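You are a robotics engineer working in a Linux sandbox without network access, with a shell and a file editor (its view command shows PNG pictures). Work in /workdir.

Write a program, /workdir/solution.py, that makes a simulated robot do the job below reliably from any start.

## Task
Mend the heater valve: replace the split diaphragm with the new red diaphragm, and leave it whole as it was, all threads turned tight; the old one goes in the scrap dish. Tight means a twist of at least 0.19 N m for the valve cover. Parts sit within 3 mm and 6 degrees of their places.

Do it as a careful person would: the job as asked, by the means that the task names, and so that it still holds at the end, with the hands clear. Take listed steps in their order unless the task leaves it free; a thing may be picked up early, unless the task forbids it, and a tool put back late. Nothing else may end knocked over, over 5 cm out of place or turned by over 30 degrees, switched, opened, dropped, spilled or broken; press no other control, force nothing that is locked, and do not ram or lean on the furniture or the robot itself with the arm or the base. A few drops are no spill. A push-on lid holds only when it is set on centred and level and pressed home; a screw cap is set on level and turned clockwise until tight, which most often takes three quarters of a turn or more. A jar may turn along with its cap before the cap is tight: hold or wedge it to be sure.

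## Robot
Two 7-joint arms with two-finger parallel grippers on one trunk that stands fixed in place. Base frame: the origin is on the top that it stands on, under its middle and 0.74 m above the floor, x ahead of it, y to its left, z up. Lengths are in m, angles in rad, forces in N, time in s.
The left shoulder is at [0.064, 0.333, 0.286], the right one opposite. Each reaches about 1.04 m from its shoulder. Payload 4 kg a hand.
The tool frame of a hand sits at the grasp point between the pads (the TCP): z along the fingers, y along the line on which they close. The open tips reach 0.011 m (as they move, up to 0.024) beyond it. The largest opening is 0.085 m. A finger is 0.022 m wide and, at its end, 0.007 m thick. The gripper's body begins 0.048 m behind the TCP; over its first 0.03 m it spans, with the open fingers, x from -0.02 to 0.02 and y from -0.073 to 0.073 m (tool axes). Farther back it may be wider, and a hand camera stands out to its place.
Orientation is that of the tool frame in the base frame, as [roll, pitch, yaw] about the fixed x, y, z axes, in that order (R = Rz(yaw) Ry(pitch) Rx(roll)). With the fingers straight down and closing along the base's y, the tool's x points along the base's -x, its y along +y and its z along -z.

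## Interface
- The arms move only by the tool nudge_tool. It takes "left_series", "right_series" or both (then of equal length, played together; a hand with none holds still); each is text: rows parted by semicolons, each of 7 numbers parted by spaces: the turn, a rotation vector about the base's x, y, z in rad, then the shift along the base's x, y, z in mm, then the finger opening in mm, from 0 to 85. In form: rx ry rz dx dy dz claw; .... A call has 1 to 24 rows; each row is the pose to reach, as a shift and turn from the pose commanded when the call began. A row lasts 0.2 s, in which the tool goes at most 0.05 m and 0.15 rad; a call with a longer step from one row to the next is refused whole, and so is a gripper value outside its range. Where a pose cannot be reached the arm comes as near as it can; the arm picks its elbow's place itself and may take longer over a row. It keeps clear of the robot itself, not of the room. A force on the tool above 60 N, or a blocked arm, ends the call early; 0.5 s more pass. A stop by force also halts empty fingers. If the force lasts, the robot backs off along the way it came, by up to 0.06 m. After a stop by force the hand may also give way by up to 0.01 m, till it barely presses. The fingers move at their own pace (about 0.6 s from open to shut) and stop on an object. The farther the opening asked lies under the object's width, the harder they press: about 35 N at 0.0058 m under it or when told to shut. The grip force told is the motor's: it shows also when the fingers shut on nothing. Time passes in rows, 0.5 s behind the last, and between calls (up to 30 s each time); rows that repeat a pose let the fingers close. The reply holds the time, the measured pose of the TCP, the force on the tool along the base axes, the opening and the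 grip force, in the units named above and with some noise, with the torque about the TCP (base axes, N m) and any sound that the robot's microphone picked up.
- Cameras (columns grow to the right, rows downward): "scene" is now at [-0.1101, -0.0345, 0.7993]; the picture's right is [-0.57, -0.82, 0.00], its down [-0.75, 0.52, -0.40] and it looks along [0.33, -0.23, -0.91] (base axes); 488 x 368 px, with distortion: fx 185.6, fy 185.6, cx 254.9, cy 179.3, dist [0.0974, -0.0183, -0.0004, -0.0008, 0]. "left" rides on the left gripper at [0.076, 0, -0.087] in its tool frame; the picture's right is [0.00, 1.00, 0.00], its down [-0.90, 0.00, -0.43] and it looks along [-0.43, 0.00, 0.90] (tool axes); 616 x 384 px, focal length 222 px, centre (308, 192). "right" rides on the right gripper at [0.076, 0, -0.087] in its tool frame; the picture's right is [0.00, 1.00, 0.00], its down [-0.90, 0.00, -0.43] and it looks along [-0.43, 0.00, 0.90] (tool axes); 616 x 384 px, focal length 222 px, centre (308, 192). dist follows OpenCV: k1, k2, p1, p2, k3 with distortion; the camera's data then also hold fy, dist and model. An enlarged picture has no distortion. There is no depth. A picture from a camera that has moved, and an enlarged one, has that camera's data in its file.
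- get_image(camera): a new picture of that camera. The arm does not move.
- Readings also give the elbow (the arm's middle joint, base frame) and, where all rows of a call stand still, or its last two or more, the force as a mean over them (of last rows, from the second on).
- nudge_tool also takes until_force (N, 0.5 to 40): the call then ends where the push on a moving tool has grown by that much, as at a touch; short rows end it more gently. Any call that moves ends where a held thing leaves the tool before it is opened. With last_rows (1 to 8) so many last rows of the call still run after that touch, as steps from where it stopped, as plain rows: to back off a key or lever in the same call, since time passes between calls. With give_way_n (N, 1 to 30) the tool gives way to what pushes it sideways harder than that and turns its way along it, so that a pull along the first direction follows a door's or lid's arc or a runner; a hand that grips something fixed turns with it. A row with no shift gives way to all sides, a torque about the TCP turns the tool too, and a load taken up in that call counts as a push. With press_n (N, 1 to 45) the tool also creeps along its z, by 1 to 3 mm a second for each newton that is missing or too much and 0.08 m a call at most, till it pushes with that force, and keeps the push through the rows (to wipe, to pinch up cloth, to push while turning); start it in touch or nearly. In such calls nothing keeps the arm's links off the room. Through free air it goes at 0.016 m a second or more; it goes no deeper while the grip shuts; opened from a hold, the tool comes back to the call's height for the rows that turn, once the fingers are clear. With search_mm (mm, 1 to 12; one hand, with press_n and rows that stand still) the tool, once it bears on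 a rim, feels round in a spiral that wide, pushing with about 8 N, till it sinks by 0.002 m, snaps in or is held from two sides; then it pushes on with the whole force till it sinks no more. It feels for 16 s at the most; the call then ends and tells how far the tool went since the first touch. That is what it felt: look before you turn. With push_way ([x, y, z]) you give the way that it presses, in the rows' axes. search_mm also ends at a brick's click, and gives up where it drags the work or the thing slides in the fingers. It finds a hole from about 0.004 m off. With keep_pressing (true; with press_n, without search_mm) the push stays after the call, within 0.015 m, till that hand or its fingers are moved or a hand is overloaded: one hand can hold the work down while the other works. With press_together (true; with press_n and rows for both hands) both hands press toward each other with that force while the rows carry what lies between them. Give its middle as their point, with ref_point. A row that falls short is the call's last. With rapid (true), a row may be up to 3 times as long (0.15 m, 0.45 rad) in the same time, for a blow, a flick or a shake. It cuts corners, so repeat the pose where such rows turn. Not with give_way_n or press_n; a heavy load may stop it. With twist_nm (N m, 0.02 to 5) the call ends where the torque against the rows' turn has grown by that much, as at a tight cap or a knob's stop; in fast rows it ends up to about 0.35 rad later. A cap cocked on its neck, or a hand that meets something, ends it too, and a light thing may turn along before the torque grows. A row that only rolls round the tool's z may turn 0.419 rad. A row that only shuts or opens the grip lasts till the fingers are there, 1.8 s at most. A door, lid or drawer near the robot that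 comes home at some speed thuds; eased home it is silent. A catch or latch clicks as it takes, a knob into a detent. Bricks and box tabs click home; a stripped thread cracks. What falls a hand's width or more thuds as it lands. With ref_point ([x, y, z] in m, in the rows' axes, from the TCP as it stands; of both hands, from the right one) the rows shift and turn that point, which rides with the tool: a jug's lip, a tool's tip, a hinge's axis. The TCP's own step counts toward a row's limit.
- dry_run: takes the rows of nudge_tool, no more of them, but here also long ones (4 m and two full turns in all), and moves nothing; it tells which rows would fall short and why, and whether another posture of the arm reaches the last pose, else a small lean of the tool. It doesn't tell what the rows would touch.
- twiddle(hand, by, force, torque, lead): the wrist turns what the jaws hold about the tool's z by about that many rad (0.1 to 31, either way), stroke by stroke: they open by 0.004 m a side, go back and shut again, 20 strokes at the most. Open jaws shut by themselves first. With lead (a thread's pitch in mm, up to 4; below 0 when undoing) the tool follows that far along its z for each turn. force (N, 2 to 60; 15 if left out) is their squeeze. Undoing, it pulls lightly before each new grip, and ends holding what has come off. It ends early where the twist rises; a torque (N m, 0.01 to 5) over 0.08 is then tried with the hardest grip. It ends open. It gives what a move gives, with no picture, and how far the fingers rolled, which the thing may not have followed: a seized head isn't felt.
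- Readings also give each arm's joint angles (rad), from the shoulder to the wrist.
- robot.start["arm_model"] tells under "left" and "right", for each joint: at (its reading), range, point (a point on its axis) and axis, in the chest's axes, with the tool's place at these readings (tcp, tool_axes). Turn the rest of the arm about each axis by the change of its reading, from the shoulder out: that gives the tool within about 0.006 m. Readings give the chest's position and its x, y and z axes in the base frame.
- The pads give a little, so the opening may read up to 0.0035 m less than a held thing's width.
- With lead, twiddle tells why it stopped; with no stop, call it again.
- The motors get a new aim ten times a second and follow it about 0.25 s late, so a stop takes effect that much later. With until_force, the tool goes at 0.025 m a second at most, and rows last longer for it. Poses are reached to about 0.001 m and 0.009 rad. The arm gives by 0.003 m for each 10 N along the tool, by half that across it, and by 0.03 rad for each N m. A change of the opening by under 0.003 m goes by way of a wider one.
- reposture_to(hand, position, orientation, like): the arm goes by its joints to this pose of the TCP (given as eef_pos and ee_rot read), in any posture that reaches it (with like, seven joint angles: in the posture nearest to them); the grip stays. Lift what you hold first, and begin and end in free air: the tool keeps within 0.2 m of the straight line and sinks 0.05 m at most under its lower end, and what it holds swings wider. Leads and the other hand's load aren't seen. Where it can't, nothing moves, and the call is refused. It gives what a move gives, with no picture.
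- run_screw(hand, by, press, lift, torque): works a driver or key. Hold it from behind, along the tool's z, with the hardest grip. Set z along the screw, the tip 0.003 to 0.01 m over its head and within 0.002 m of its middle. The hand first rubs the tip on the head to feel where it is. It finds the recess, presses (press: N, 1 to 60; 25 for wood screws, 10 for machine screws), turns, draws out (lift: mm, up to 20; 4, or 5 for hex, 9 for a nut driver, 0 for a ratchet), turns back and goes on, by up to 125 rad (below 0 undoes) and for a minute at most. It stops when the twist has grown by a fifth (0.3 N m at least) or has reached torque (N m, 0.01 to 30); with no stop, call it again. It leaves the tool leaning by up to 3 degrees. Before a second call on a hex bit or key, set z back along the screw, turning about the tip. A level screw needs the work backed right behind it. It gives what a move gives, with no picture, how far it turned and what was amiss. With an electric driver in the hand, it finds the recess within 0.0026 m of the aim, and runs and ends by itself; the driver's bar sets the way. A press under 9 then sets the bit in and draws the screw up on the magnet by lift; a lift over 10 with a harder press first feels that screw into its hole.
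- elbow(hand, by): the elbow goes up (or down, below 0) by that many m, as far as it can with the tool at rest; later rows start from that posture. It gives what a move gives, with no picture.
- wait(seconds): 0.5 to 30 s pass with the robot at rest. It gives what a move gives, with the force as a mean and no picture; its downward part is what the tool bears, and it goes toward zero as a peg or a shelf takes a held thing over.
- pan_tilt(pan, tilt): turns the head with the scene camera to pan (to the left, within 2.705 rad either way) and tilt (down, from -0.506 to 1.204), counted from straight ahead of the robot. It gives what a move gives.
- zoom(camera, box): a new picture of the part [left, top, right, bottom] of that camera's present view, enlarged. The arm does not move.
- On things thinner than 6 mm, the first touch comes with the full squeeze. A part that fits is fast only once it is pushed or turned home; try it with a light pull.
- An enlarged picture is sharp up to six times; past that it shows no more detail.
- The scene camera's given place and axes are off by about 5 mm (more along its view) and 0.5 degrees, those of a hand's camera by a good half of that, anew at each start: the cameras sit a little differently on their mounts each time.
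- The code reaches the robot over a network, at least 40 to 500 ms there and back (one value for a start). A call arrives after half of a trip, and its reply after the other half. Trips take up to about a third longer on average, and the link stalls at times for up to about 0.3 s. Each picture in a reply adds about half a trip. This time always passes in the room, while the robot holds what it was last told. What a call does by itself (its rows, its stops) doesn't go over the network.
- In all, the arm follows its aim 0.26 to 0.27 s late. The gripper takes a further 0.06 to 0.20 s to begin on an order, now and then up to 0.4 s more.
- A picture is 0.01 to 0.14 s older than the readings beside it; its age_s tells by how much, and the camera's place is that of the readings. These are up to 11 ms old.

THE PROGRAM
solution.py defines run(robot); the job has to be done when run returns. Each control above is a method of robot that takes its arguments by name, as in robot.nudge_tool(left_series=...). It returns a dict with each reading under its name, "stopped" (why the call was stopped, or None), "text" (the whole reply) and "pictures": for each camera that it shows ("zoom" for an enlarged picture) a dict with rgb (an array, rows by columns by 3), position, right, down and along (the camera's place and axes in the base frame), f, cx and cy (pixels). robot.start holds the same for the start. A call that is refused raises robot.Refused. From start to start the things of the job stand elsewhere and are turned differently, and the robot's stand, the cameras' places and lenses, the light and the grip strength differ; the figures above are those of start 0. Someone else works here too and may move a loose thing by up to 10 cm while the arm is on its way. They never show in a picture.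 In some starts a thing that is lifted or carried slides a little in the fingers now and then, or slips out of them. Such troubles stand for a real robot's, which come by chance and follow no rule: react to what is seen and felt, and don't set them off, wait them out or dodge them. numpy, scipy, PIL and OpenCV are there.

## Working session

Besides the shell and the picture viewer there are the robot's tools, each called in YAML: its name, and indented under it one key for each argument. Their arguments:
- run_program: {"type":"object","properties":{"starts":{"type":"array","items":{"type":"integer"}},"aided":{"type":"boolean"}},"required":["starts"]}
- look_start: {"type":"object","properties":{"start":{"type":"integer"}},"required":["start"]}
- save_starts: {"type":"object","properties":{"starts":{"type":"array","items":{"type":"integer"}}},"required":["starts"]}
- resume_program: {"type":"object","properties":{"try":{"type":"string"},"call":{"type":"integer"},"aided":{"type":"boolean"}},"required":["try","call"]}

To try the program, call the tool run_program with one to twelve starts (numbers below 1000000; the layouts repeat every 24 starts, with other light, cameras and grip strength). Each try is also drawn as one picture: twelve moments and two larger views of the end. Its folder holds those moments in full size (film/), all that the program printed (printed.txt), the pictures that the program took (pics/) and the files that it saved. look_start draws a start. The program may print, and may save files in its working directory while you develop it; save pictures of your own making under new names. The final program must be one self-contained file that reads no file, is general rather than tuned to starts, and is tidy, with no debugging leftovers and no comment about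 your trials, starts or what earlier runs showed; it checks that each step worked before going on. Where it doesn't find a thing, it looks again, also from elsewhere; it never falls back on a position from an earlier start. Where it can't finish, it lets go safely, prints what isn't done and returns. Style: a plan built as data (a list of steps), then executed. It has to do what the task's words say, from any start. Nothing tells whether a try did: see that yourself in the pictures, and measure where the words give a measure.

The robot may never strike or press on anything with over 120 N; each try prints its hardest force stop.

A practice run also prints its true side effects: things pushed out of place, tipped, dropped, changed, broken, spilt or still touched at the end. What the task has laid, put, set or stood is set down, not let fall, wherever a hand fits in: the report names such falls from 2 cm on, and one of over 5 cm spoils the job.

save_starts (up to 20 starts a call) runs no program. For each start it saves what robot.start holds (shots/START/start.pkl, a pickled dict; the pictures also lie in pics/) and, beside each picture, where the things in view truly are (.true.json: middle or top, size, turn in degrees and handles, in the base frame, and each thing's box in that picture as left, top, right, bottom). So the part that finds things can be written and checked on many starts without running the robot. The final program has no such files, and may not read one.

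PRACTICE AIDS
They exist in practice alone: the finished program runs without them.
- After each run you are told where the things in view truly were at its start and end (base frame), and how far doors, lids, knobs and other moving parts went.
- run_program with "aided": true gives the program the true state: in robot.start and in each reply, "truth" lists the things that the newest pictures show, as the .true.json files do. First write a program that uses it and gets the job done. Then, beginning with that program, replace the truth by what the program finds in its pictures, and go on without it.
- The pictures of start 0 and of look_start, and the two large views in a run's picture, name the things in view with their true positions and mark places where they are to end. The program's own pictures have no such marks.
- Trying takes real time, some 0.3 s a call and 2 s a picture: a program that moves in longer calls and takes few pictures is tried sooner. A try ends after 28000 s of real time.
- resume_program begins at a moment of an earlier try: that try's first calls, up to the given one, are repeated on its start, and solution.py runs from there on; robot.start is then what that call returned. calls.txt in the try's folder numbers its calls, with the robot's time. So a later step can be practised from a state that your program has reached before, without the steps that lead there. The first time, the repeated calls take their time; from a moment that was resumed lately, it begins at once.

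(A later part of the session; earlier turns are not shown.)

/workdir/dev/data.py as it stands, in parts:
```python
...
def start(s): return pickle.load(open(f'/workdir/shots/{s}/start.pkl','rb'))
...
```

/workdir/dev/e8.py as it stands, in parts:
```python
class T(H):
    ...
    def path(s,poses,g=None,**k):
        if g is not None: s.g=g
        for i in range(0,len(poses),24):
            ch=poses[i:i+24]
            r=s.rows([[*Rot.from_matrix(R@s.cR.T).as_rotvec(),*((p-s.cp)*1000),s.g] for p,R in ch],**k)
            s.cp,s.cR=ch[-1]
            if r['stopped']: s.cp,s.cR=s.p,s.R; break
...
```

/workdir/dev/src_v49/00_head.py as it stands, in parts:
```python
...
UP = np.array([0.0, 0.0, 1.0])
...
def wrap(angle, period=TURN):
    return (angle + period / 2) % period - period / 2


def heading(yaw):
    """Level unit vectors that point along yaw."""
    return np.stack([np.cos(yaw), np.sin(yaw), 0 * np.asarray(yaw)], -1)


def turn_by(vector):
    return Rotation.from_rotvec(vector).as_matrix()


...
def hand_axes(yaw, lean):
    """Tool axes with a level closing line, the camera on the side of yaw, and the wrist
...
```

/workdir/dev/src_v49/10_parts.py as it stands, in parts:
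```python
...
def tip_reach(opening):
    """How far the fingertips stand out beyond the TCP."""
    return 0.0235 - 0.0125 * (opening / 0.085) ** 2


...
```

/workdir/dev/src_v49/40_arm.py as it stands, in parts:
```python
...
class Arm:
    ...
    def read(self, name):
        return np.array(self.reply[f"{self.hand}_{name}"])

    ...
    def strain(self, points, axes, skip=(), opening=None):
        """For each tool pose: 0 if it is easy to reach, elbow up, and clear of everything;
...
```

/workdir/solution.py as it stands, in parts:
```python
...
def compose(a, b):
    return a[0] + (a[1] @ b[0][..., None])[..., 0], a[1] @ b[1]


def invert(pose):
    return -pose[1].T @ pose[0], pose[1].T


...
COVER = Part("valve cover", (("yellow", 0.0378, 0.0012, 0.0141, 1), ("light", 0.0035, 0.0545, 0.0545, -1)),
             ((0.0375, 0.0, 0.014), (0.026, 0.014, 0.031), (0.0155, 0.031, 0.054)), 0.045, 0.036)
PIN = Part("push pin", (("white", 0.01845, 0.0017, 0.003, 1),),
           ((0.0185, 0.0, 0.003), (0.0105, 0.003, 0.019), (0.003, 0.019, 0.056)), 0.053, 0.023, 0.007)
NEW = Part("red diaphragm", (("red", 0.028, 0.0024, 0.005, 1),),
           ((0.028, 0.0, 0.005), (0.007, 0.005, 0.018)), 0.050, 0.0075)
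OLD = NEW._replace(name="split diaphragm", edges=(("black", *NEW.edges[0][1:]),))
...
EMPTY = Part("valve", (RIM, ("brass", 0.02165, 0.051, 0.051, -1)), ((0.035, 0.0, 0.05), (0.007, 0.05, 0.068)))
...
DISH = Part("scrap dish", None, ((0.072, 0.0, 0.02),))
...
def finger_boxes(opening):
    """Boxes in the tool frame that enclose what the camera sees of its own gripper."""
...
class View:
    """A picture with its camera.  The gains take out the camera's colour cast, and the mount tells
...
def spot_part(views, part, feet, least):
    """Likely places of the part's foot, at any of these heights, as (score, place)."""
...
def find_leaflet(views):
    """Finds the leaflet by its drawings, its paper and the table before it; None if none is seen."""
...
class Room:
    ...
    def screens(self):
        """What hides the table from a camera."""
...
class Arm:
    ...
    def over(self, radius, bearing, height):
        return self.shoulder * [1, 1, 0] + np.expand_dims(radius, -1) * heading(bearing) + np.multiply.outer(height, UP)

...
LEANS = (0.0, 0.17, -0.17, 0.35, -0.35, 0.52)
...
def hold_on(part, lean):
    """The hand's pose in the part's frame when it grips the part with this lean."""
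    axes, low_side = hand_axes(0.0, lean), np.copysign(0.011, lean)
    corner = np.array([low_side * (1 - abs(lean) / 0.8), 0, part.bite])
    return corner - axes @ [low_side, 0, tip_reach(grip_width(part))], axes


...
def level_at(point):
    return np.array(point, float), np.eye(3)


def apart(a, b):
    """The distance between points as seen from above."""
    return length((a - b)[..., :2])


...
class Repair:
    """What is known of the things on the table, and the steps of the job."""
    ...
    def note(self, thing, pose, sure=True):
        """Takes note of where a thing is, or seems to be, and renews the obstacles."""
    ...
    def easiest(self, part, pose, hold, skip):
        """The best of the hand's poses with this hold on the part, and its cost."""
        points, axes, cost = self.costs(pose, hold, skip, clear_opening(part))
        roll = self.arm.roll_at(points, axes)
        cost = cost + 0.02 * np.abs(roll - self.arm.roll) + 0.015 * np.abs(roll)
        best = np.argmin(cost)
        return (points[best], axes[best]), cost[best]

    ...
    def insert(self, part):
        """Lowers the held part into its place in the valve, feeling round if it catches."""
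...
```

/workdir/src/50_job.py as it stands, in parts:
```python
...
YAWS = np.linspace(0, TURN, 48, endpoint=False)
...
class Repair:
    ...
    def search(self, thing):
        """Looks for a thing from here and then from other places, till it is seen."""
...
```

View /workdir/runs/049_start440/film.png

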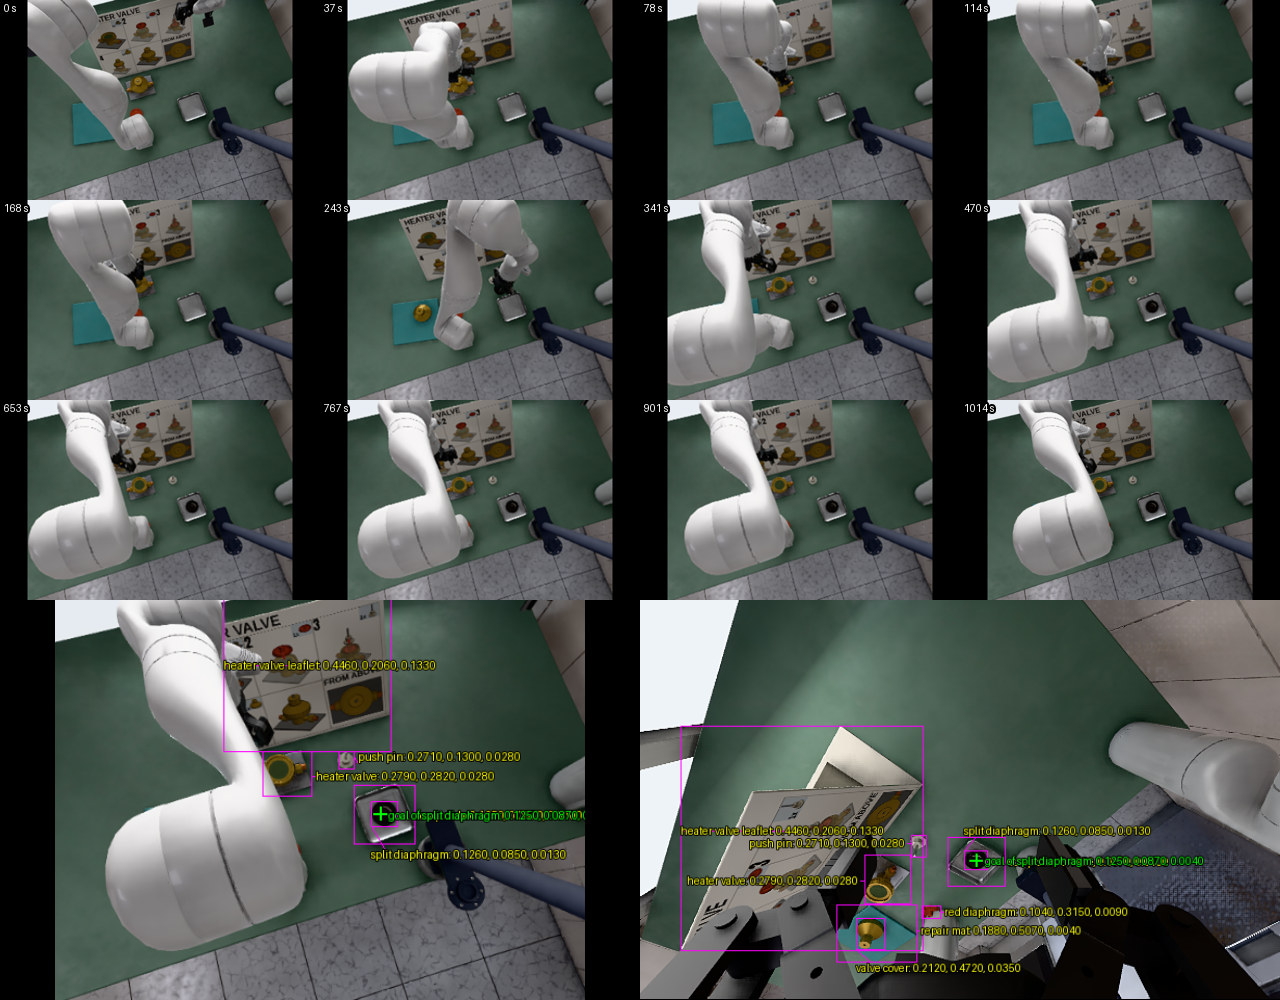

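```bash
cd /workdir; ls runs/049_start440; ls runs/049_start440/pics | wc -l; ls runs/049_start440/pics | grep png | head -70 | tr '\n' ' '; ls runs/049_start440/film; sed -n 140,185p runs/049_start440/calls.txt | cut -c1-200
```

```text
calls.txt
film
film.png
pics
printed.txt
solution.py
516
000_left.png 000_right.png 000_scene.png 006_left.png 010_left.png 012_left.png 015_right.png 017_right.png 020_right.png 024_zoom.png 026_zoom.png 030_zoom.png 032_zoom.png 035_zoom.png 037_zoom.png 106_left.png 109_zoom.png 114_zoom.png 118_zoom.png 121_zoom.png 127_left.png 129_zoom.png 135_zoom.png 137_zoom.png 140_zoom.png 147_left.png 149_zoom.png 155_left.png 156_zoom.png 159_zoom.png 161_zoom.png 162_left.png 164_left.png 166_left.png 170_left.png 173_left.png 176_left.png 179_left.png 187_left.png 189_left.png 192_left.png 195_zoom.png 196_left.png 199_left.png 201_left.png 205_left.png 207_left.png 209_left.png 211_left.png 216_zoom.png 217_left.png 221_left.png 224_left.png 226_left.png 228_left.png 230_left.png 232_left.png 238_left.png 240_left.png 242_left.png 245_zoom.png 246_left.png 250_left.png 252_left.png 254_left.png 257_left.png 259_left.png 261_left.png 268_zoom.png 269_left.png 00_0s.png
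01_37s.png
02_78s.png
03_114s.png
04_168s.png
05_243s.png
06_341s.png
07_470s.png
08_653s.png
09_767s.png
10_901s.png
11_1014s.png
140 277.6 s nudge_tool
141 277.7 s get_image
142 281.1 s nudge_tool
143 281.9 s nudge_tool
144 282.0 s get_image
145 285.4 s nudge_tool
146 286.3 s nudge_tool
147 286.4 s get_image
148 289.8 s nudge_tool
149 290.6 s nudge_tool
150 291.8 s nudge_tool
151 292.7 s nudge_tool
152 296.2 s nudge_tool
153 297.0 s nudge_tool
154 297.1 s get_image
155 301.2 s nudge_tool
156 301.4 s get_image
157 305.1 s nudge_tool
158 305.2 s get_image
159 310.4 s nudge_tool
160 311.2 s nudge_tool
161 311.3 s zoom
162 311.5 s get_image
163 315.7 s nudge_tool
164 316.6 s nudge_tool
165 316.6 s get_image
166 318.7 s nudge_tool
167 318.8 s get_image
168 320.8 s nudge_tool
169 321.6 s nudge_tool
170 321.7 s get_image
171 323.7 s nudge_tool
172 323.8 s get_image
173 325.8 s nudge_tool
174 325.9 s get_image
175 327.9 s nudge_tool
176 327.9 s get_image
177 329.9 s nudge_tool
178 331.0 s nudge_tool
179 331.8 s nudge_tool
180 335.9 s nudge_tool
181 336.1 s zoom
182 336.3 s get_image
183 340.5 s nudge_tool
184 341.3 s nudge_tool
185 341.4 s get_image
```

```bash
cd /workdir && cat mont.py | head -30; cd runs/049_start440; python - <<'E'
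from PIL import Image, ImageDraw
fs=['film/00_0s.png','film/02_78s.png','film/04_168s.png','pics/106_left.png','pics/127_left.png','pics/147_left.png','pics/155_left.png','pics/161_zoom.png','pics/162_left.png','pics/164_left.png','pics/166_left.png','pics/187_left.png']
W,H=480,300
im=Image.new('RGB',(3*W,4*H))
for k,f in enumerate(fs):
    a=Image.open(f).convert('RGB').resize((W,H)); ImageDraw.Draw(a).text((3,3),f,fill='yellow'); im.paste(a,(k%3*W,k//3*H))
im.save('/tmp/m.png')
E
```

```text
import sys
from PIL import Image, ImageDraw
# mont.py out cols scale files...
out,cols,sc=sys.argv[1],int(sys.argv[2]),float(sys.argv[3]); fs=sys.argv[4:]
ims=[Image.open(f).convert('RGB') for f in fs]
ims=[i.resize((int(i.width*sc),int(i.height*sc)),Image.LANCZOS) for i in ims]
w=max(i.width for i in ims);h=max(i.height for i in ims)
M=Image.new('RGB',(w*cols,h*((len(ims)+cols-1)//cols)))
for j,(i,f) in enumerate(zip(ims,fs)):
    p=f.split('/'); ImageDraw.Draw(i).text((4,4),(p[1]+' ' if len(p)>2 else '')+p[-1],fill='yellow'); M.paste(i,(j%cols*w,j//cols*h))
M.save(out)
```

View /tmp/m.png

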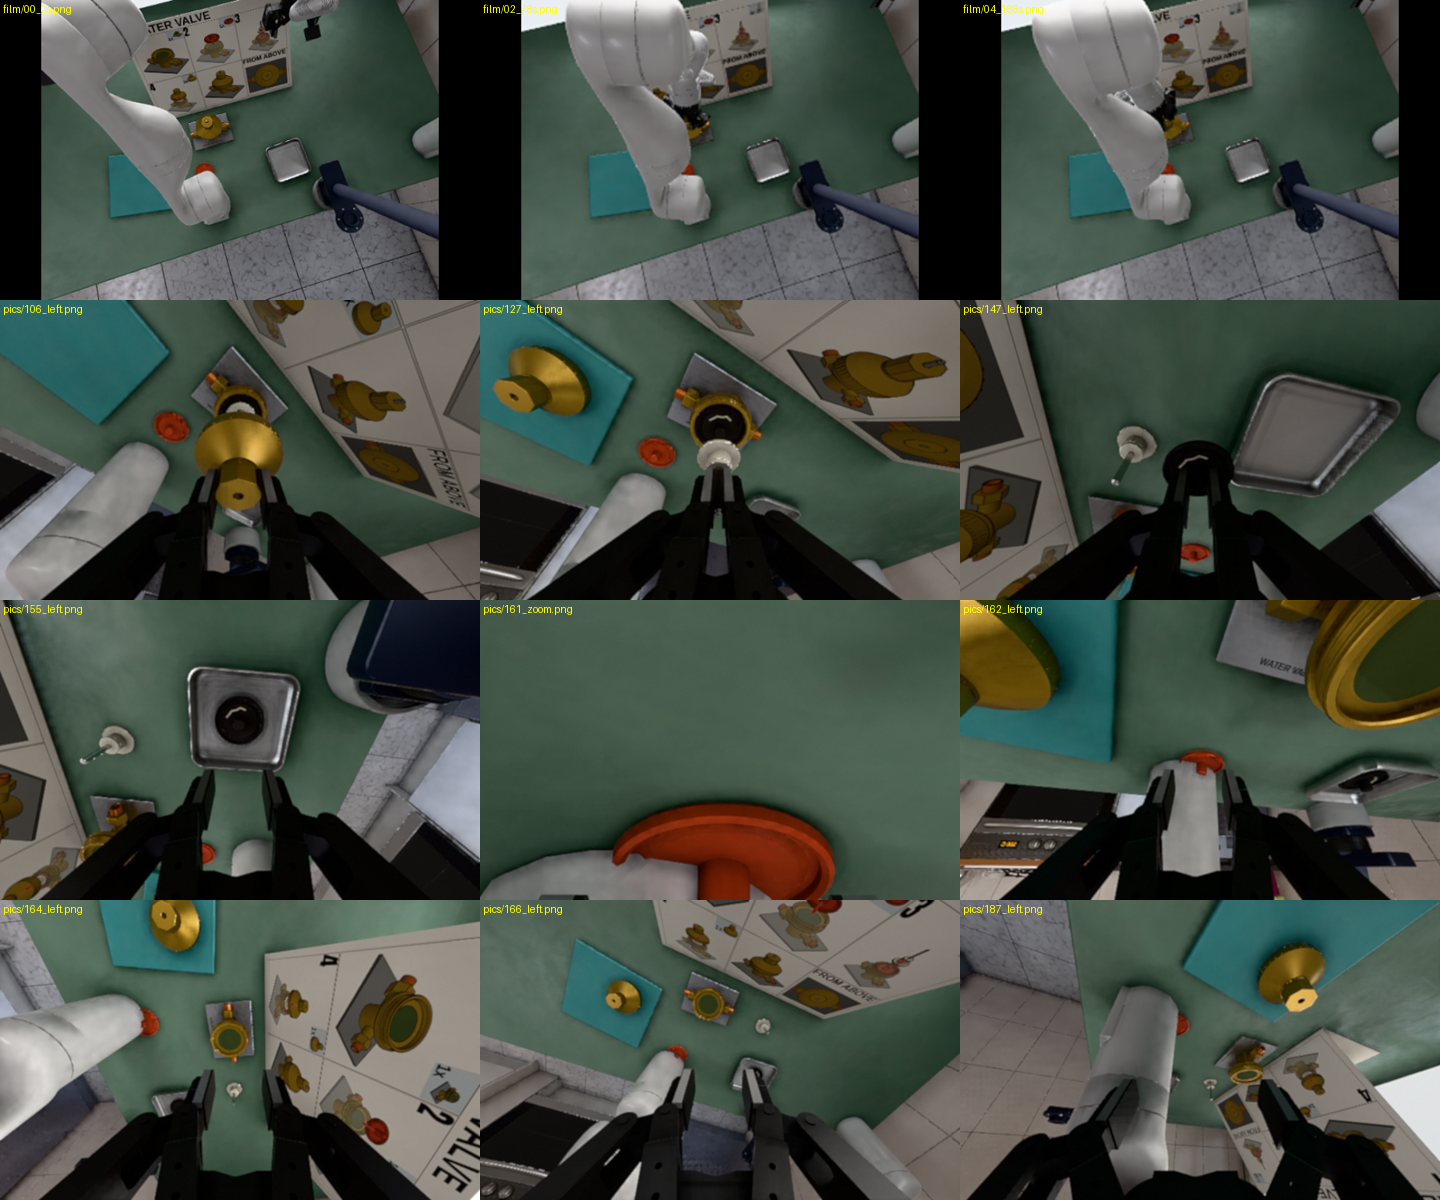

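save_starts:
  starts: [440]

```text
shots/440: start.pkl, pics/000_scene.true.json, pics/000_right.true.json, pics/000_left.true.json
```

```bash
cd /workdir && ls runs | wc -l; ls runs/*/log.txt | wc -l; ls shots | tr '\n' ' '; python - <<'E'
import pickle,json,glob,numpy as np
rows={}
for d in sorted(glob.glob('shots/*')):
    n=int(d.split('/')[1])
    try: s=pickle.load(open(d+'/start.pkl','rb'))
    except Exception as e: print(d,e); continue
    sh=[np.array(s['arm_model'][h]['point'][0])[:2]+np.array(s['chest position'])[:2] for h in ('left','right')]
    th={}
    for f in glob.glob(d+'/pics/*.true.json'):
        j=json.load(open(f))
        for t in (j if isinstance(j,list) else j.get('things',[])):
            th[t.get('name')]=t
    r=th.get('red diaphragm')
    if r is None: continue
    c=np.array(r.get('centre') or r.get('middle'))
    rows.setdefault(n%24,[]).append((n,c.round(3).tolist(),round(min(np.linalg.norm(c[:2]-x) for x in sh),3),round(float(np.linalg.norm(c[:2])),3),sh[0].round(3).tolist()))
for k in sorted(rows): print(k,rows[k][:2])
E
```

```text
257
195
0 1 10 11 12 13 14 15 16 17 18 19 2 20 21 22 23 3 346 348 349 350 351 352 353 354 355 356 357 358 4 440 5 6 7 8 9 0 [(0, [0.108, -0.552, 0.017], np.float64(0.227), 0.562, [0.06, 0.33])]
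1 [(1, [0.159, -0.088, 0.017], np.float64(0.261), 0.182, [0.06, 0.33])]
2 [(2, [0.077, -0.153, 0.017], np.float64(0.178), 0.171, [0.06, 0.33])]
3 [(3, [0.45, -0.198, 0.017], np.float64(0.412), 0.492, [0.06, 0.33])]
4 [(4, [0.277, 0.514, 0.017], np.float64(0.285), 0.584, [0.06, 0.33])]
5 [(5, [0.467, 0.214, 0.017], np.float64(0.423), 0.514, [0.06, 0.33])]
6 [(6, [0.192, 0.424, 0.017], np.float64(0.162), 0.465, [0.06, 0.33])]
7 [(7, [0.251, -0.198, 0.015], np.float64(0.232), 0.32, [0.06, 0.33])]
8 [(440, [0.165, 0.333, 0.009], np.float64(0.105), 0.372, [0.06, 0.33]), (8, [0.165, 0.333, 0.009], np.float64(0.105), 0.372, [0.06, 0.33])]
9 [(9, [0.153, -0.219, 0.017], np.float64(0.145), 0.267, [0.06, 0.33])]
10 [(10, [0.247, 0.064, 0.009], np.float64(0.325), 0.255, [0.06, 0.33]), (346, [0.247, 0.064, 0.009], np.float64(0.325), 0.255, [0.06, 0.33])]
11 [(11, [0.235, 0.481, 0.017], np.float64(0.231), 0.535, [0.06, 0.33])]
12 [(12, [0.509, 0.202, 0.017], np.float64(0.467), 0.548, [0.06, 0.33]), (348, [0.509, 0.202, 0.017], np.float64(0.467), 0.548, [0.06, 0.33])]
13 [(13, [0.249, 0.075, 0.009], np.float64(0.317), 0.26, [0.06, 0.33]), (349, [0.249, 0.075, 0.009], np.float64(0.317), 0.26, [0.06, 0.33])]
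14 [(14, [0.252, -0.151, 0.015], np.float64(0.262), 0.294, [0.06, 0.33]), (350, [0.252, -0.151, 0.015], np.float64(0.262), 0.294, [0.06, 0.33])]
15 [(15, [0.152, -0.059, 0.017], np.float64(0.286), 0.163, [0.06, 0.33]), (351, [0.152, -0.059, 0.017], np.float64(0.286), 0.163, [0.06, 0.33])]
16 [(16, [0.138, -0.185, 0.017], np.float64(0.165), 0.231, [0.06, 0.33]), (352, [0.138, -0.185, 0.017], np.float64(0.165), 0.231, [0.06, 0.33])]
17 [(17, [0.491, 0.057, 0.014], np.float64(0.51), 0.494, [0.06, 0.33]), (353, [0.491, 0.057, 0.014], np.float64(0.51), 0.494, [0.06, 0.33])]
18 [(18, [0.286, 0.293, 0.009], np.float64(0.229), 0.409, [0.06, 0.33]), (354, [0.286, 0.293, 0.009], np.float64(0.229), 0.409, [0.06, 0.33])]
19 [(19, [0.401, -0.276, 0.009], np.float64(0.345), 0.487, [0.06, 0.33]), (355, [0.401, -0.276, 0.009], np.float64(0.345), 0.487, [0.06, 0.33])]
20 [(20, [0.267, 0.119, 0.009], np.float64(0.296), 0.292, [0.06, 0.33]), (356, [0.267, 0.119, 0.009], np.float64(0.295), 0.292, [0.06, 0.33])]
21 [(357, [0.161, -0.16, 0.017], np.float64(0.198), 0.227, [0.06, 0.33])]
22 [(22, [0.279, 0.431, 0.014], np.float64(0.241), 0.513, [0.06, 0.33]), (358, [0.279, 0.431, 0.014], np.float64(0.241), 0.513, [0.06, 0.33])]
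23 [(23, [0.413, 0.109, 0.009], np.float64(0.416), 0.427, [0.06, 0.33])]
```

```bash
cd /workdir && cat dev/hooks.py; cat dev/inject.py | head -60
```

```text
# ======== development log (not part of the final program)
import json as _json, time as _time, traceback as _tb
np.set_printoptions(precision=4, suppress=True, linewidth=250)
_LOG = open('log.txt', 'w'); _T = {}; _N = [0]; _J = []; _TAG = ['']
def log(*a): print(*a, file=_LOG, flush=True)
def _mm(v): return np.round(np.asarray(v) * 1000, 1).tolist()
_TN = {'valve': 'heater valve'}
def _truth(part):
    t = _T.get(_TN.get(part.name, part.name))
    if not t: return ''
    c = np.array(t['centre']); c[2] -= t['size'][2] / 2 if t['tilt'] < 3 else height_of(part) / 2
    return c, t['tilt']
class _Spy:
    def __init__(s, r): s.r = r; s.start = r.start; s.Refused = r.Refused; s.see(r.start)
    def see(s, r):
        for t in r.get('truth') or []: _T[t['name']] = t
    def __getattr__(s, n):
        def call(**k):
            _N[0] += 1; r = getattr(s.r, n)(**k); s.see(r)
            h = k.get('camera') or k.get('hand') or ('left' if 'left_series' in k else 'right')
            if n in ('zoom', 'get_image'):
                a = _J[0].arms[h != 'left']
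                log(f'  {_N[0]} {n} {h}')
                open('views.jsonl', 'a').write(_json.dumps(dict(n=_N[0], tag=_TAG[0], valve=_J[0].poses['valve'][0].tolist() if 'valve' in _J[0].poses else None, in_hand=a.held and [x.tolist() for x in a.in_hand], tool=[x.tolist() for x in a.pose], hand=h, width=a.width, held=a.held and a.held.name, mount=a.mount.tolist(), gains=a.gains.tolist(), truth=list(_T.values()), fitted=[p.name for p in _J[0].fitted])) + '\n')
            elif h + '_eef_pos' in r:
                R = Rotation.from_euler('xyz', r[h + '_ee_rot']).as_matrix(); y, l = yaw_and_lean(R)
                o = {x: v for x, v in k.items() if 'series' not in x}; rows = k.get(h + '_series', '').count(';') + 1
                log(f"  {_N[0]} {n[:5]} {h[0]} x{rows} {o or ''} t{r['time']} p{_mm(r[h+'_eef_pos'])} y{np.degrees(y):.0f} l{np.degrees(l):.1f} F{r[h+'_wrist_force']} M{r[h+'_moment']} {'foot'+str(_mm(compose((np.array(r[h+'_eef_pos']),R),_J[0].arm.in_hand)[0])) if _J and _J[0].arm and _J[0].arm.held else ''} w{r[h+'_grip_width']} g{r[h+'_gripper_force']} q{np.round(r[h+'_joint angles'],1).tolist()}",
                    ('STOP ' + r['stopped'][:150]) if r['stopped'] else '', *['HEARD ' + x for x in r['text'].split('\n') if 'sound' in x.lower() or 'heard' in x.lower()])
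            return r
        return call
_fit = fit
def fit(part, views, frame, slack, within=None, **k):
    pose, q = _fit(part, views, frame, slack, within, **k); t = _truth(part)
    log(f'    fit {part.name} {"hand" if within else ""} q{q:.2f} at{_mm(pose[0])} tilt{np.degrees(tilt_of(pose[1][:,2])):.1f}', f'err{_mm(pose[0]-t[0])} T{t[1]}' if t else '',
        f'inhand{_mm(compose(invert(frame),pose)[0])} a{np.degrees(yaw_and_lean(pose[1].T@frame[1])[1]):.1f}' if within else '')
    return pose, q
_fs = fit_solid
def fit_solid(part, views, places):
    t0 = _time.process_time(); pose, q = _fs(part, views, places); t = _T.get(part.name, {})
    log(f'    solid {part.name} s{q:.2f} at{_mm(pose[0])} axis{pose[1][:,2].round(2)} tilt{np.degrees(tilt_of(pose[1][:,2])):.0f} mid{_mm(pose[0]+height_of(part)/2*pose[1][:,2])} T{t.get("centre")} {t.get("tilt")} {_time.process_time()-t0:.0f}s')
    return pose, q
_fp = find_pin
def find_pin(views, places):
    t0 = _time.process_time(); pose, q = _fp(views, places); t = _T.get(PIN.name, {}); mid = pose[0] + 0.028 * pose[1][:, 2]
    log(f'    solid {PIN.name} s{q:.2f} {"near" if len(places) < 1500 else "far"} tilt{np.degrees(tilt_of(pose[1][:,2])):.0f} mid{_mm(mid)} T{t.get("centre")} {t.get("tilt")} e{1000*apart(mid, np.array(t.get("centre", [0,0,0]))):.0f} {_time.process_time()-t0:.0f}s')
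    return pose, q
_cal = calibrate
def calibrate(views, valve):
    r = _cal(views, valve); log('    calibrate', _mm(r[0]), _mm(r[1][0]), _mm(r[2])); return r
def _wrap(name):
    f = getattr(Repair, name)
    def g(self, *a, **k):
        t0 = _time.process_time(); r = f(self, *a, **k)
        log(f'    {name}', getattr(a[0], 'name', a[0]) if a and not isinstance(a[0], np.ndarray) else '', '->', _mm(r[0]) if isinstance(r, tuple) else r, f'{_time.process_time()-t0:.1f}s'); return r
    setattr(Repair, name, g)
for _n in ('spot', 'free_place', 'lower'): _wrap(_n)
_tw = Arm.twist_about
def _t(self, p): r = _tw(self, p); log('    twist', round(r, 3)); return r
Arm.twist_about = _t
_init = Repair.__init__
def _i(self, robot): _J.append(self); _init(self, robot)
Repair.__init__ = _i
def _step(title, f):
    def g(self, *a):
        log('==', title)
        try: f(self, *a)
        except Exception as e: log('!!', repr(e), [x.name for x in _tb.extract_tb(e.__traceback__)][1:]); raise
    return g
_co = carry_out
def carry_out(robot, repair, title, step, *a): return _co(robot, repair, title, _step(title, step), *a)
_run = run
def run(robot):
    _run(_Spy(robot)); log('cpu', _time.process_time(), 'calls', _N[0])

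# ---- practice only: make the program's own mistakes on purpose, to try the way back
_ONCE = set()
_ins = Repair.insert
def _insert(self, part):
    _ins(self, part)
    if part is PIN and 'A' not in _ONCE:
        _ONCE.add('A'); log('## drag the diaphragm')
        a = self.arm; a.move((a.aim[0] + [0.004, 0, 0.0015], a.aim[1]), step=0.001)
        raise Trouble('dragged on purpose')
    if part is COVER: _ONCE.add('C')
Repair.insert = _insert
_pu = Repair.pick_up
def _pick(self, part, onward=None):
    if part is COVER and PIN in self.fitted and NEW in self.fitted and 'B' not in _ONCE:
        _ONCE.add('B'); log('## take the pin away')
        self.put_aside(PIN); self.fitted.append(PIN); place = self.poses[PIN.name]; self.note(self.valve, level_at(self.centre))
        self.room.fixed.append((*place[0][:2], 0.02, 0, 0.06))
        _pu(self, part, onward); self.room.fixed.pop(); return
    _pu(self, part, onward)
Repair.pick_up = _pick
```

```bash
cd /workdir && python - <<'E'
import glob,re,numpy as np
seen={}
for f in sorted(glob.glob('runs/*/log.txt')):
    t=open(f).read()
    n=int(re.search(r'start(\d+)',f).group(1))
    m=re.search(r'spot red diaphragm -> \[([^\]]*)\]',t)
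    i=t.find('== fit the red')
    if not m or i<0: continue
    a=np.array(eval('['+m.group(1)+']'))
    g=[x for x in re.finditer(r'fit red diaphragm  q([\d.]+) at\[([^\]]*)\]',t[i:]) if float(x.group(1))>0.7]
    if not g: continue
    j=t[i:].find('foot[')
    g=[x for x in g if x.start()<j] or g[:1]
    b=np.array(eval('['+g[-1].group(2)+']'))
    seen[n]=(np.linalg.norm((a-b)[:2]).round(),a,b,f)
mv={n:v for n,v in seen.items() if v[0]>20}
print(len(seen),len(mv))
for n,v in sorted(mv.items()): print(n,n%24,v)
E
```

```text
96 9
9 9 (np.float64(47.0), array([ 150., -218.,    4.]), array([ 181.5, -182.8,    8.5]), 'runs/036_start9/log.txt')
48 0 (np.float64(79.0), array([ 134., -546.,   50.]), array([  65.6, -506.3,    7.7]), 'runs/018_start48/log.txt')
58 10 (np.float64(60.0), array([246.,  62.,   4.]), array([ 3.053e+02,  5.040e+01, -2.000e-01]), 'runs/018_start58/log.txt')
67 19 (np.float64(85.0), array([ 402., -274.,    4.]), array([ 364.9, -197.4,   -0. ]), 'runs/026_start67/log.txt')
71 23 (np.float64(96.0), array([414., 110.,   4.]), array([320. ,  91.8,   0.8]), 'runs/026_start71/log.txt')
91 19 (np.float64(62.0), array([ 402., -278.,    4.]), array([ 3.409e+02, -2.902e+02,  1.000e-01]), 'runs/043_start91/log.txt')
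92 20 (np.float64(73.0), array([270., 118.,   4.]), array([ 2.309e+02,  1.797e+02, -1.000e-01]), 'runs/033_start92/log.txt')
114 18 (np.float64(61.0), array([286., 294.,   4.]), array([ 2.858e+02,  2.330e+02, -2.000e-01]), 'runs/034_start114/log.txt')
335 23 (np.float64(95.0), array([414., 110.,   4.]), array([476. ,  37.9,   0.6]), 'runs/041_start335/log.txt')
```

```bash
cd /workdir && cat runs/049_start440/pics/164_left.json; echo; cat > /tmp/st440.py <<'E'
import pickle,json,sys,numpy as np
sys.path.insert(0,'/workdir')
from solution import *
from PIL import Image
class R: start=pickle.load(open('/workdir/shots/440/start.pkl','rb'))
J=Repair(R); J.arm=a=J.arms[0]
def view(n,run='049_start440',w=0.036):
    j=json.load(open(f'/workdir/runs/{run}/pics/{n}.json'))
    p=dict(j); p['rgb']=np.array(Image.open(f'/workdir/runs/{run}/pics/{n}.png').convert('RGB'))
    told=(np.array(p['position']),np.array([p['right'],p['down'],p['along']]).T)
    tool=compose(told,invert(a.camera))
    return View(p,a.gains,a.mount,{**J.room.screens(),'fingers':(tool,finger_boxes(w))})
J.room.leaflet=find_leaflet([view(n,w=0.085) for n in ('006_left','010_left','012_left')])
J.fitted=[]
J.note(EMPTY,level_at([0.279,0.282,0]))
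for p,x in ((DISH,[0.125,0.087,0]),(COVER,[0.212,0.472,0.008]),(PIN,[0.271,0.13,0]),(OLD,[0.126,0.085,0.004]),(NEW,[0.165,0.333,0])): J.note(p,level_at(x))
E
cat > /tmp/t1.py <<'E'
exec(open('/tmp/st440.py').read())
print(J.room.leaflet, a.shoulder, R.start['arm_model']['left']['range'])
for n in '161_zoom 162_left 164_left 166_left 170_left 173_left 176_left 179_left 187_left 189_left 192_left 196_left 199_left 201_left'.split():
    v=view(n); print(n,[(round(s,2),p.round(3).tolist()) for s,p in spot_part([v],NEW,[0.004],0.15) if apart(p,np.array([.104,.315,0]))<0.06])
for r in (0.13,0.115,0.105,0.1,0.095,0.09,0.08,0.07):
  o=[]
  for b in (-1.5,-1,-0.5,0,0.4):
    J.note(NEW,level_at(a.over(r,b,0.0)))
    c=[(J.easiest(NEW,J.poses[NEW.name],hold_on(NEW,l),[NEW.name])[1],l) for l in LEANS]
    o.append(np.round(min(c),2).tolist())
  print(r,o)
E
python /tmp/t1.py
```

```text
{"position": [0.3065, 0.4022, 0.3475], "right": [0.9967, -0.0809, 0.0034], "down": [-0.0744, -0.8987, 0.4323], "along": [-0.0319, -0.4311, -0.9017], "f": 221.9, "cx": 308.0, "cy": 192.0, "age_s": 0.038}
(array([0.347809, 0.205901, 0.      ]), array([[-0.00999981,  0.99995   ,  0.        ],
       [-0.99995   , -0.00999981,  0.        ],
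       [ 0.        ,  0.        ,  1.        ]])) [0.0602 0.3299 0.2856] [[-3.05433, 3.05433], [-2.19911, 2.19911], [-3.05433, 3.05433], [0.03491, 2.53073], [-3.05433, 3.05433], [-2.04204, 2.04204], [-3.05433, 3.05433]]
161_zoom [(np.float64(0.87), [0.114, 0.318, 0.004])]
162_left [(np.float64(0.81), [0.114, 0.318, 0.004])]
164_left [(np.float64(0.89), [0.106, 0.314, 0.004])]
166_left [(np.float64(0.85), [0.106, 0.314, 0.004])]
170_left [(np.float64(0.88), [0.106, 0.314, 0.004])]
173_left [(np.float64(0.85), [0.106, 0.314, 0.004])]
176_left [(np.float64(0.89), [0.106, 0.314, 0.004])]
179_left [(np.float64(0.87), [0.106, 0.314, 0.004])]
187_left [(np.float64(0.23), [0.122, 0.322, 0.004])]
189_left [(np.float64(0.87), [0.11, 0.314, 0.004])]
192_left [(np.float64(0.89), [0.106, 0.31, 0.004])]
196_left [(np.float64(0.81), [0.114, 0.318, 0.004])]
199_left [(np.float64(0.92), [0.106, 0.314, 0.004])]
201_left [(np.float64(0.87), [0.106, 0.314, 0.004])]
0.13 [[0.05, 0.52], [0.05, 0.52], [0.89, 0.52], [1.12, 0.35], [1.15, 0.35]]
0.115 [[0.05, 0.52], [0.05, 0.52], [0.36, 0.52], [0.49, 0.52], [0.76, 0.52]]
0.105 [[0.23, 0.52], [0.23, 0.52], [0.35, 0.52], [0.35, 0.52], [0.53, 0.52]]
0.1 [[0.64, 0.52], [0.64, 0.52], [0.65, 0.52], [0.65, 0.52], [0.65, 0.52]]
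0.095 [[1.06, 0.52], [1.06, 0.52], [1.07, 0.52], [1.07, 0.52], [1.06, 0.52]]
0.09 [[1.48, 0.52], [1.48, 0.52], [1.48, 0.52], [1.48, 0.52], [1.48, 0.52]]
0.08 [[2.31, 0.52], [2.31, 0.52], [2.31, 0.52], [2.31, 0.52], [2.31, 0.52]]
0.07 [[3.14, 0.52], [3.14, 0.52], [3.14, 0.52], [3.14, 0.52], [3.14, 0.52]]
```

```bash
cd /workdir && cat > /tmp/t2.py <<'E'
exec(open('/tmp/st440.py').read())
import time
for r,b in product((0.04,0.046,0.06,0.08),(-1.2,-0.33,0.3,1.0)):
    place=a.over(r,b,0.0); J.note(NEW,level_at(place))
    t0=time.time()
    side,lean,spin=(g.ravel() for g in np.meshgrid(b+np.linspace(-0.9,0.9,7),np.arange(0.3,1.1,0.1),YAWS[::2]))
    axes=hand_axes(side,lean)@turn_by(spin[:,None]*UP)
    tip=place+0.018*heading(b)+0.008*UP
    pts=tip-axes[:,:,2]*tip_reach(0)
    s0=a.strain(np.stack([pts,pts+0.02*UP,pts-0.06*axes[:,:,2]]),axes,[NEW.name],0.0).max(0)
    out=[]
    for db in (-0.6,-0.3,0,0.3,0.6):
        end=a.over(0.112,b+db,0.0); sh=end-place
        s1=a.strain(np.stack([pts+sh,pts+sh/2]),axes,[NEW.name],0.0).max(0)
        g=J.easiest(NEW,level_at(end),hold_on(NEW,0.52),[NEW.name])[1]
        c=np.maximum(s0,s1); k=np.argmin(c+0.1*lean)
        out.append((round(c[k]+g,2),round(c[k],2),db,round(side[k]-b,2),round(lean[k],2),round(wrap(spin[k]),2)))
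    print(r,b,round(s0.min(),2),[float(x) for x in min(out)],round(time.time()-t0,1))
E
python /tmp/t2.py
```

```text
0.04 -1.2 0.49 [0.6, 0.55, 0.0, 0.6, 0.8, -2.36] 0.2
0.04 -0.33 0.7 [1.08, 1.03, -0.6, -0.6, 0.8, 1.83] 0.1
0.04 0.3 0.67 [1.39, 1.03, -0.3, 0.3, 0.6, 0.52] 0.1
0.04 1.0 0.49 [0.54, 0.49, 0.3, 0.6, 0.9, -2.62] 0.2
0.046 -1.2 0.13 [0.22, 0.17, 0.0, 0.3, 0.7, -2.36] 0.1
0.046 -0.33 0.46 [0.77, 0.72, -0.6, -0.6, 0.7, 1.83] 0.1
0.046 0.3 0.5 [1.26, 0.86, 0.0, -0.0, 0.7, -2.09] 0.1
0.046 1.0 0.06 [0.11, 0.06, 0.3, 0.6, 0.8, 0.52] 0.1
0.06 -1.2 0.0 [0.05, 0.0, 0.0, 0.3, 0.6, 0.79] 0.2
0.06 -0.33 0.07 [0.42, 0.37, -0.6, -0.6, 0.6, 1.83] 0.1
0.06 0.3 0.26 [1.08, 0.68, 0.0, -0.0, 0.6, -1.83] 0.1
0.06 1.0 0.0 [0.05, 0.0, 0.3, 0.6, 0.7, 0.52] 0.1
0.08 -1.2 0.0 [0.05, 0.0, -0.3, 0.6, 0.6, 0.79] 0.2
0.08 -0.33 0.0 [0.3, 0.0, -0.3, -0.9, 0.6, 1.57] 0.1
0.08 0.3 0.0 [0.52, 0.12, 0.0, -0.0, 0.5, 1.57] 0.2
0.08 1.0 0.0 [0.05, 0.0, 0.3, 0.6, 0.6, 0.52] 0.2
```

```bash
cd /workdir && python - <<'E'
import glob,re,numpy as np
res={}
for f in sorted(glob.glob('runs/*/log.txt')):
    t=open(f).read()
    if 'DROPPED' in t or '##' in t: continue
    n=int(re.search(r'start(\d+)',f).group(1))
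    for name,pat in (('dish',r'spot scrap dish -> \[([^\]]*)\]'),):
        p=np.array([eval('['+x+']') for x in re.findall(pat,t)])
        if len(p)>1:
            res.setdefault(name,{})[n]=(np.linalg.norm((p-p[-1])[:,:2],axis=1).max().round(),p[0].tolist(),p[-1].tolist(),f)
    p=np.array([eval('['+x[1]+']') for x in re.findall(r'fit valve  q([\d.]+) at\[([^\]]*)\]',t) if float(x[0])>0.7])
    if len(p)>1: res.setdefault('valve',{})[n]=(np.linalg.norm((p-p[-1])[:,:2],axis=1).max().round(),p[0].tolist(),p[-1].tolist(),f)
    for name,step in (('valve cover','== set the cover on'),('push pin','== fit the push pin')):
        i=t.find(step)
        if i<0 or name+' slipped' in t: continue
        a=re.findall(r'free_place '+name+r' -> \[([^\]]*)\]',t[:i])
        g=[x for x in re.findall(r'fit '+name+r'  q([\d.]+) at\[([^\]]*)\]',t[i:]) if float(x[0])>0.7]
        if a and g:
            a=np.array([float(x) for x in a[-1].split()])*1000; b=np.array(eval('['+g[min(1,len(g)-1)][1]+']'))
            res.setdefault(name,{})[n]=(np.linalg.norm((a-b)[:2]).round(),a.tolist(),b.tolist(),f)
for k,v in res.items():
    print(k,len(v))
    for n,x in sorted(v.items()):
        if x[0]>25: print('  ',n,n%24,x)
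E
```

```text
valve 95
dish 83
valve cover 67
   60 12 (np.float64(164.0), [430.0, 330.0, 0.0], [326.3, 202.5, 50.4], 'runs/026_start60/log.txt')
   67 19 (np.float64(164.0), [290.0, -210.0, 0.0], [243.2, -367.0, 50.6], 'runs/026_start67/log.txt')
   90 18 (np.float64(64.0), [310.0, 10.0, 0.0], [323.3, -52.9, -0.0], 'runs/034_start90/log.txt')
   113 17 (np.float64(176.0), [430.0, 310.0, 0.0], [313.5, 178.7, 50.3], 'runs/034_start113/log.txt')
   338 2 (np.float64(191.0), [410.0, -330.0, 0.0], [263.8, -206.6, 50.0], 'runs/043_start338/log.txt')
push pin 69
   2 2 (np.float64(59.0), [330.0, -70.0, 0.0], [287.0, -110.5, -0.0], 'runs/036_start2/log.txt')
   60 12 (np.float64(56.0), [250.0, 70.0, 0.0], [283.3, 114.5, -0.9], 'runs/026_start60/log.txt')
   76 4 (np.float64(78.0), [330.0, 330.0, 0.0], [253.2, 343.7, -0.4], 'runs/032_start76/log.txt')
   78 6 (np.float64(86.0), [350.0, 570.0, 0.0], [389.3, 647.0, 0.4], 'runs/032_start78/log.txt')
   84 12 (np.float64(87.0), [250.0, 70.0, 0.0], [173.4, 29.7, -0.3], 'runs/033_start84/log.txt')
   87 15 (np.float64(72.0), [450.0, -330.0, 0.0], [501.1, -380.8, -2.0], 'runs/033_start87/log.txt')
   89 17 (np.float64(76.0), [390.0, 70.0, 0.0], [323.9, 32.8, -0.3], 'runs/033_start89/log.txt')
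   205 13 (np.float64(78.0), [530.0, 170.0, 8.0], [552.0, 94.7, 7.4], 'runs/035_start205/log.txt')
   342 6 (np.float64(62.0), [270.0, 450.0, 8.0], [214.2, 476.1, 7.8], 'runs/043_start342/log.txt')
   347 11 (np.float64(57.0), [170.0, 430.0, 8.0], [226.5, 422.6, 7.4], 'runs/043_start347/log.txt')
```

```bash
cd /workdir && cat > /tmp/t3.py <<'E'
exec(open('/tmp/st440.py').read())
import glob,re
rs={}
for f in sorted(glob.glob('/workdir/runs/0[34]*/log.txt')):
    t=open(f).read(); n=int(re.search(r'start(\d+)',f).group(1))
    for name in ('push pin','valve cover'):
        x=re.findall(r'free_place '+name+r' -> \[([^\]]*)\]',t)
        if x:
            p=np.array([float(v) for v in x[0].split()]); rs.setdefault(name,{})[n]=(round(min(np.hypot(p[0]-.06,abs(p[1])-.33),9),2),round(np.hypot(p[0],p[1]),2))
for k,v in rs.items(): print(k,sorted(float(x[0]) for x in v.values())[:25],sorted(float(x[1]) for x in v.values())[:12],len(v))
for part in (PIN,COVER):
 for r in (0.12,0.11,0.1,0.09,0.08,0.07,0.06):
  o=[]
  for b in (-1.2,-0.5,0.4,1.0):
    J.note(NEW,level_at([0.5,0.6,0])); J.note(COVER,level_at([0.5,0.7,0]))
    J.note(part,level_at(a.over(r,b,0.0)))
    c=[(J.easiest(part,J.poses[part.name],hold_on(part,l),[part.name])[1],l) for l in LEANS]
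    c2=J.easiest(part,J.poses[part.name],hold_on(part,0.7),[part.name])[1]
    c3=J.easiest(part,J.poses[part.name],hold_on(part,0.8),[part.name])[1]
    o.append(np.round([*min(c),c2,c3],2).tolist())
  print(part.name,r,o)
E
python /tmp/t3.py
```

```text
push pin [0.15, 0.15, 0.16, 0.16, 0.17, 0.17, 0.17, 0.17, 0.19, 0.2, 0.22, 0.22, 0.24, 0.24, 0.25, 0.25, 0.25, 0.25, 0.26, 0.26, 0.26, 0.27, 0.29, 0.29, 0.29] [0.15, 0.26, 0.26, 0.26, 0.3, 0.3, 0.3, 0.3, 0.3, 0.3, 0.3, 0.32] 75
valve cover [0.14, 0.14, 0.14, 0.15, 0.15, 0.15, 0.19, 0.19, 0.19, 0.19, 0.19, 0.19, 0.19, 0.21, 0.21, 0.26, 0.26, 0.26, 0.26, 0.26, 0.27, 0.28, 0.28, 0.28, 0.28] [0.17, 0.19, 0.19, 0.19, 0.21, 0.21, 0.21, 0.3, 0.31, 0.31, 0.31, 0.31] 77
push pin 0.12 [[0.05, 0.52, 0.05, 0.05], [0.06, 0.52, 0.21, 0.49], [0.05, 0.52, 0.05, 0.05], [0.05, 0.52, 0.05, 0.05]]
push pin 0.11 [[0.05, 0.52, 0.05, 0.05], [0.06, 0.52, 0.07, 0.12], [0.05, 0.52, 0.05, 0.05], [0.05, 0.52, 0.05, 0.05]]
push pin 0.1 [[0.63, 0.52, 0.05, 0.05], [0.63, 0.52, 0.07, 0.07], [0.63, 0.52, 0.05, 0.05], [0.63, 0.52, 0.05, 0.05]]
push pin 0.09 [[1.46, 0.52, 0.05, 0.05], [1.47, 0.52, 0.07, 0.07], [1.46, 0.52, 0.05, 0.05], [1.46, 0.52, 0.05, 0.05]]
push pin 0.08 [[2.3, 0.52, 0.63, 0.05], [2.3, 0.52, 0.7, 0.07], [2.3, 0.52, 0.63, 0.05], [2.3, 0.52, 0.63, 0.05]]
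push pin 0.07 [[3.13, 0.52, 1.47, 0.67], [3.13, 0.52, 1.47, 0.74], [3.13, 0.52, 1.47, 0.56], [3.13, 0.52, 1.47, 0.56]]
push pin 0.06 [[3.96, 0.52, 2.3, 1.39], [3.97, 0.52, 2.3, 1.48], [3.96, 0.52, 2.3, 1.39], [3.96, 0.52, 2.3, 1.4]]
valve cover 0.12 [[0.05, 0.52, 0.05, 0.05], [0.05, 0.52, 0.05, 0.26], [0.05, 0.52, 0.05, 0.05], [0.05, 0.52, 0.05, 0.05]]
valve cover 0.11 [[0.05, 0.52, 0.05, 0.05], [0.05, 0.52, 0.06, 0.07], [0.05, 0.52, 0.05, 0.05], [0.05, 0.52, 0.05, 0.05]]
valve cover 0.1 [[0.7, 0.52, 0.05, 0.05], [0.7, 0.52, 0.06, 0.07], [0.7, 0.52, 0.05, 0.05], [0.7, 0.52, 0.05, 0.05]]
valve cover 0.09 [[1.53, 0.52, 0.05, 0.05], [1.53, 0.52, 0.06, 0.07], [1.53, 0.52, 0.05, 0.05], [1.53, 0.52, 0.05, 0.05]]
valve cover 0.08 [[2.36, 0.52, 0.72, 0.05], [2.36, 0.52, 0.74, 0.07], [2.36, 0.52, 0.74, 0.46], [2.36, 0.52, 0.72, 0.39]]
valve cover 0.07 [[3.2, 0.52, 1.55, 0.66], [3.2, 0.52, 1.55, 0.74], [3.2, 0.52, 1.57, 0.95], [3.2, 0.52, 1.55, 0.77]]
valve cover 0.06 [[4.03, 0.52, 2.38, 1.49], [4.03, 0.52, 2.39, 1.49], [4.03, 0.52, 2.38, 1.64], [4.03, 0.52, 2.39, 1.49]]
```

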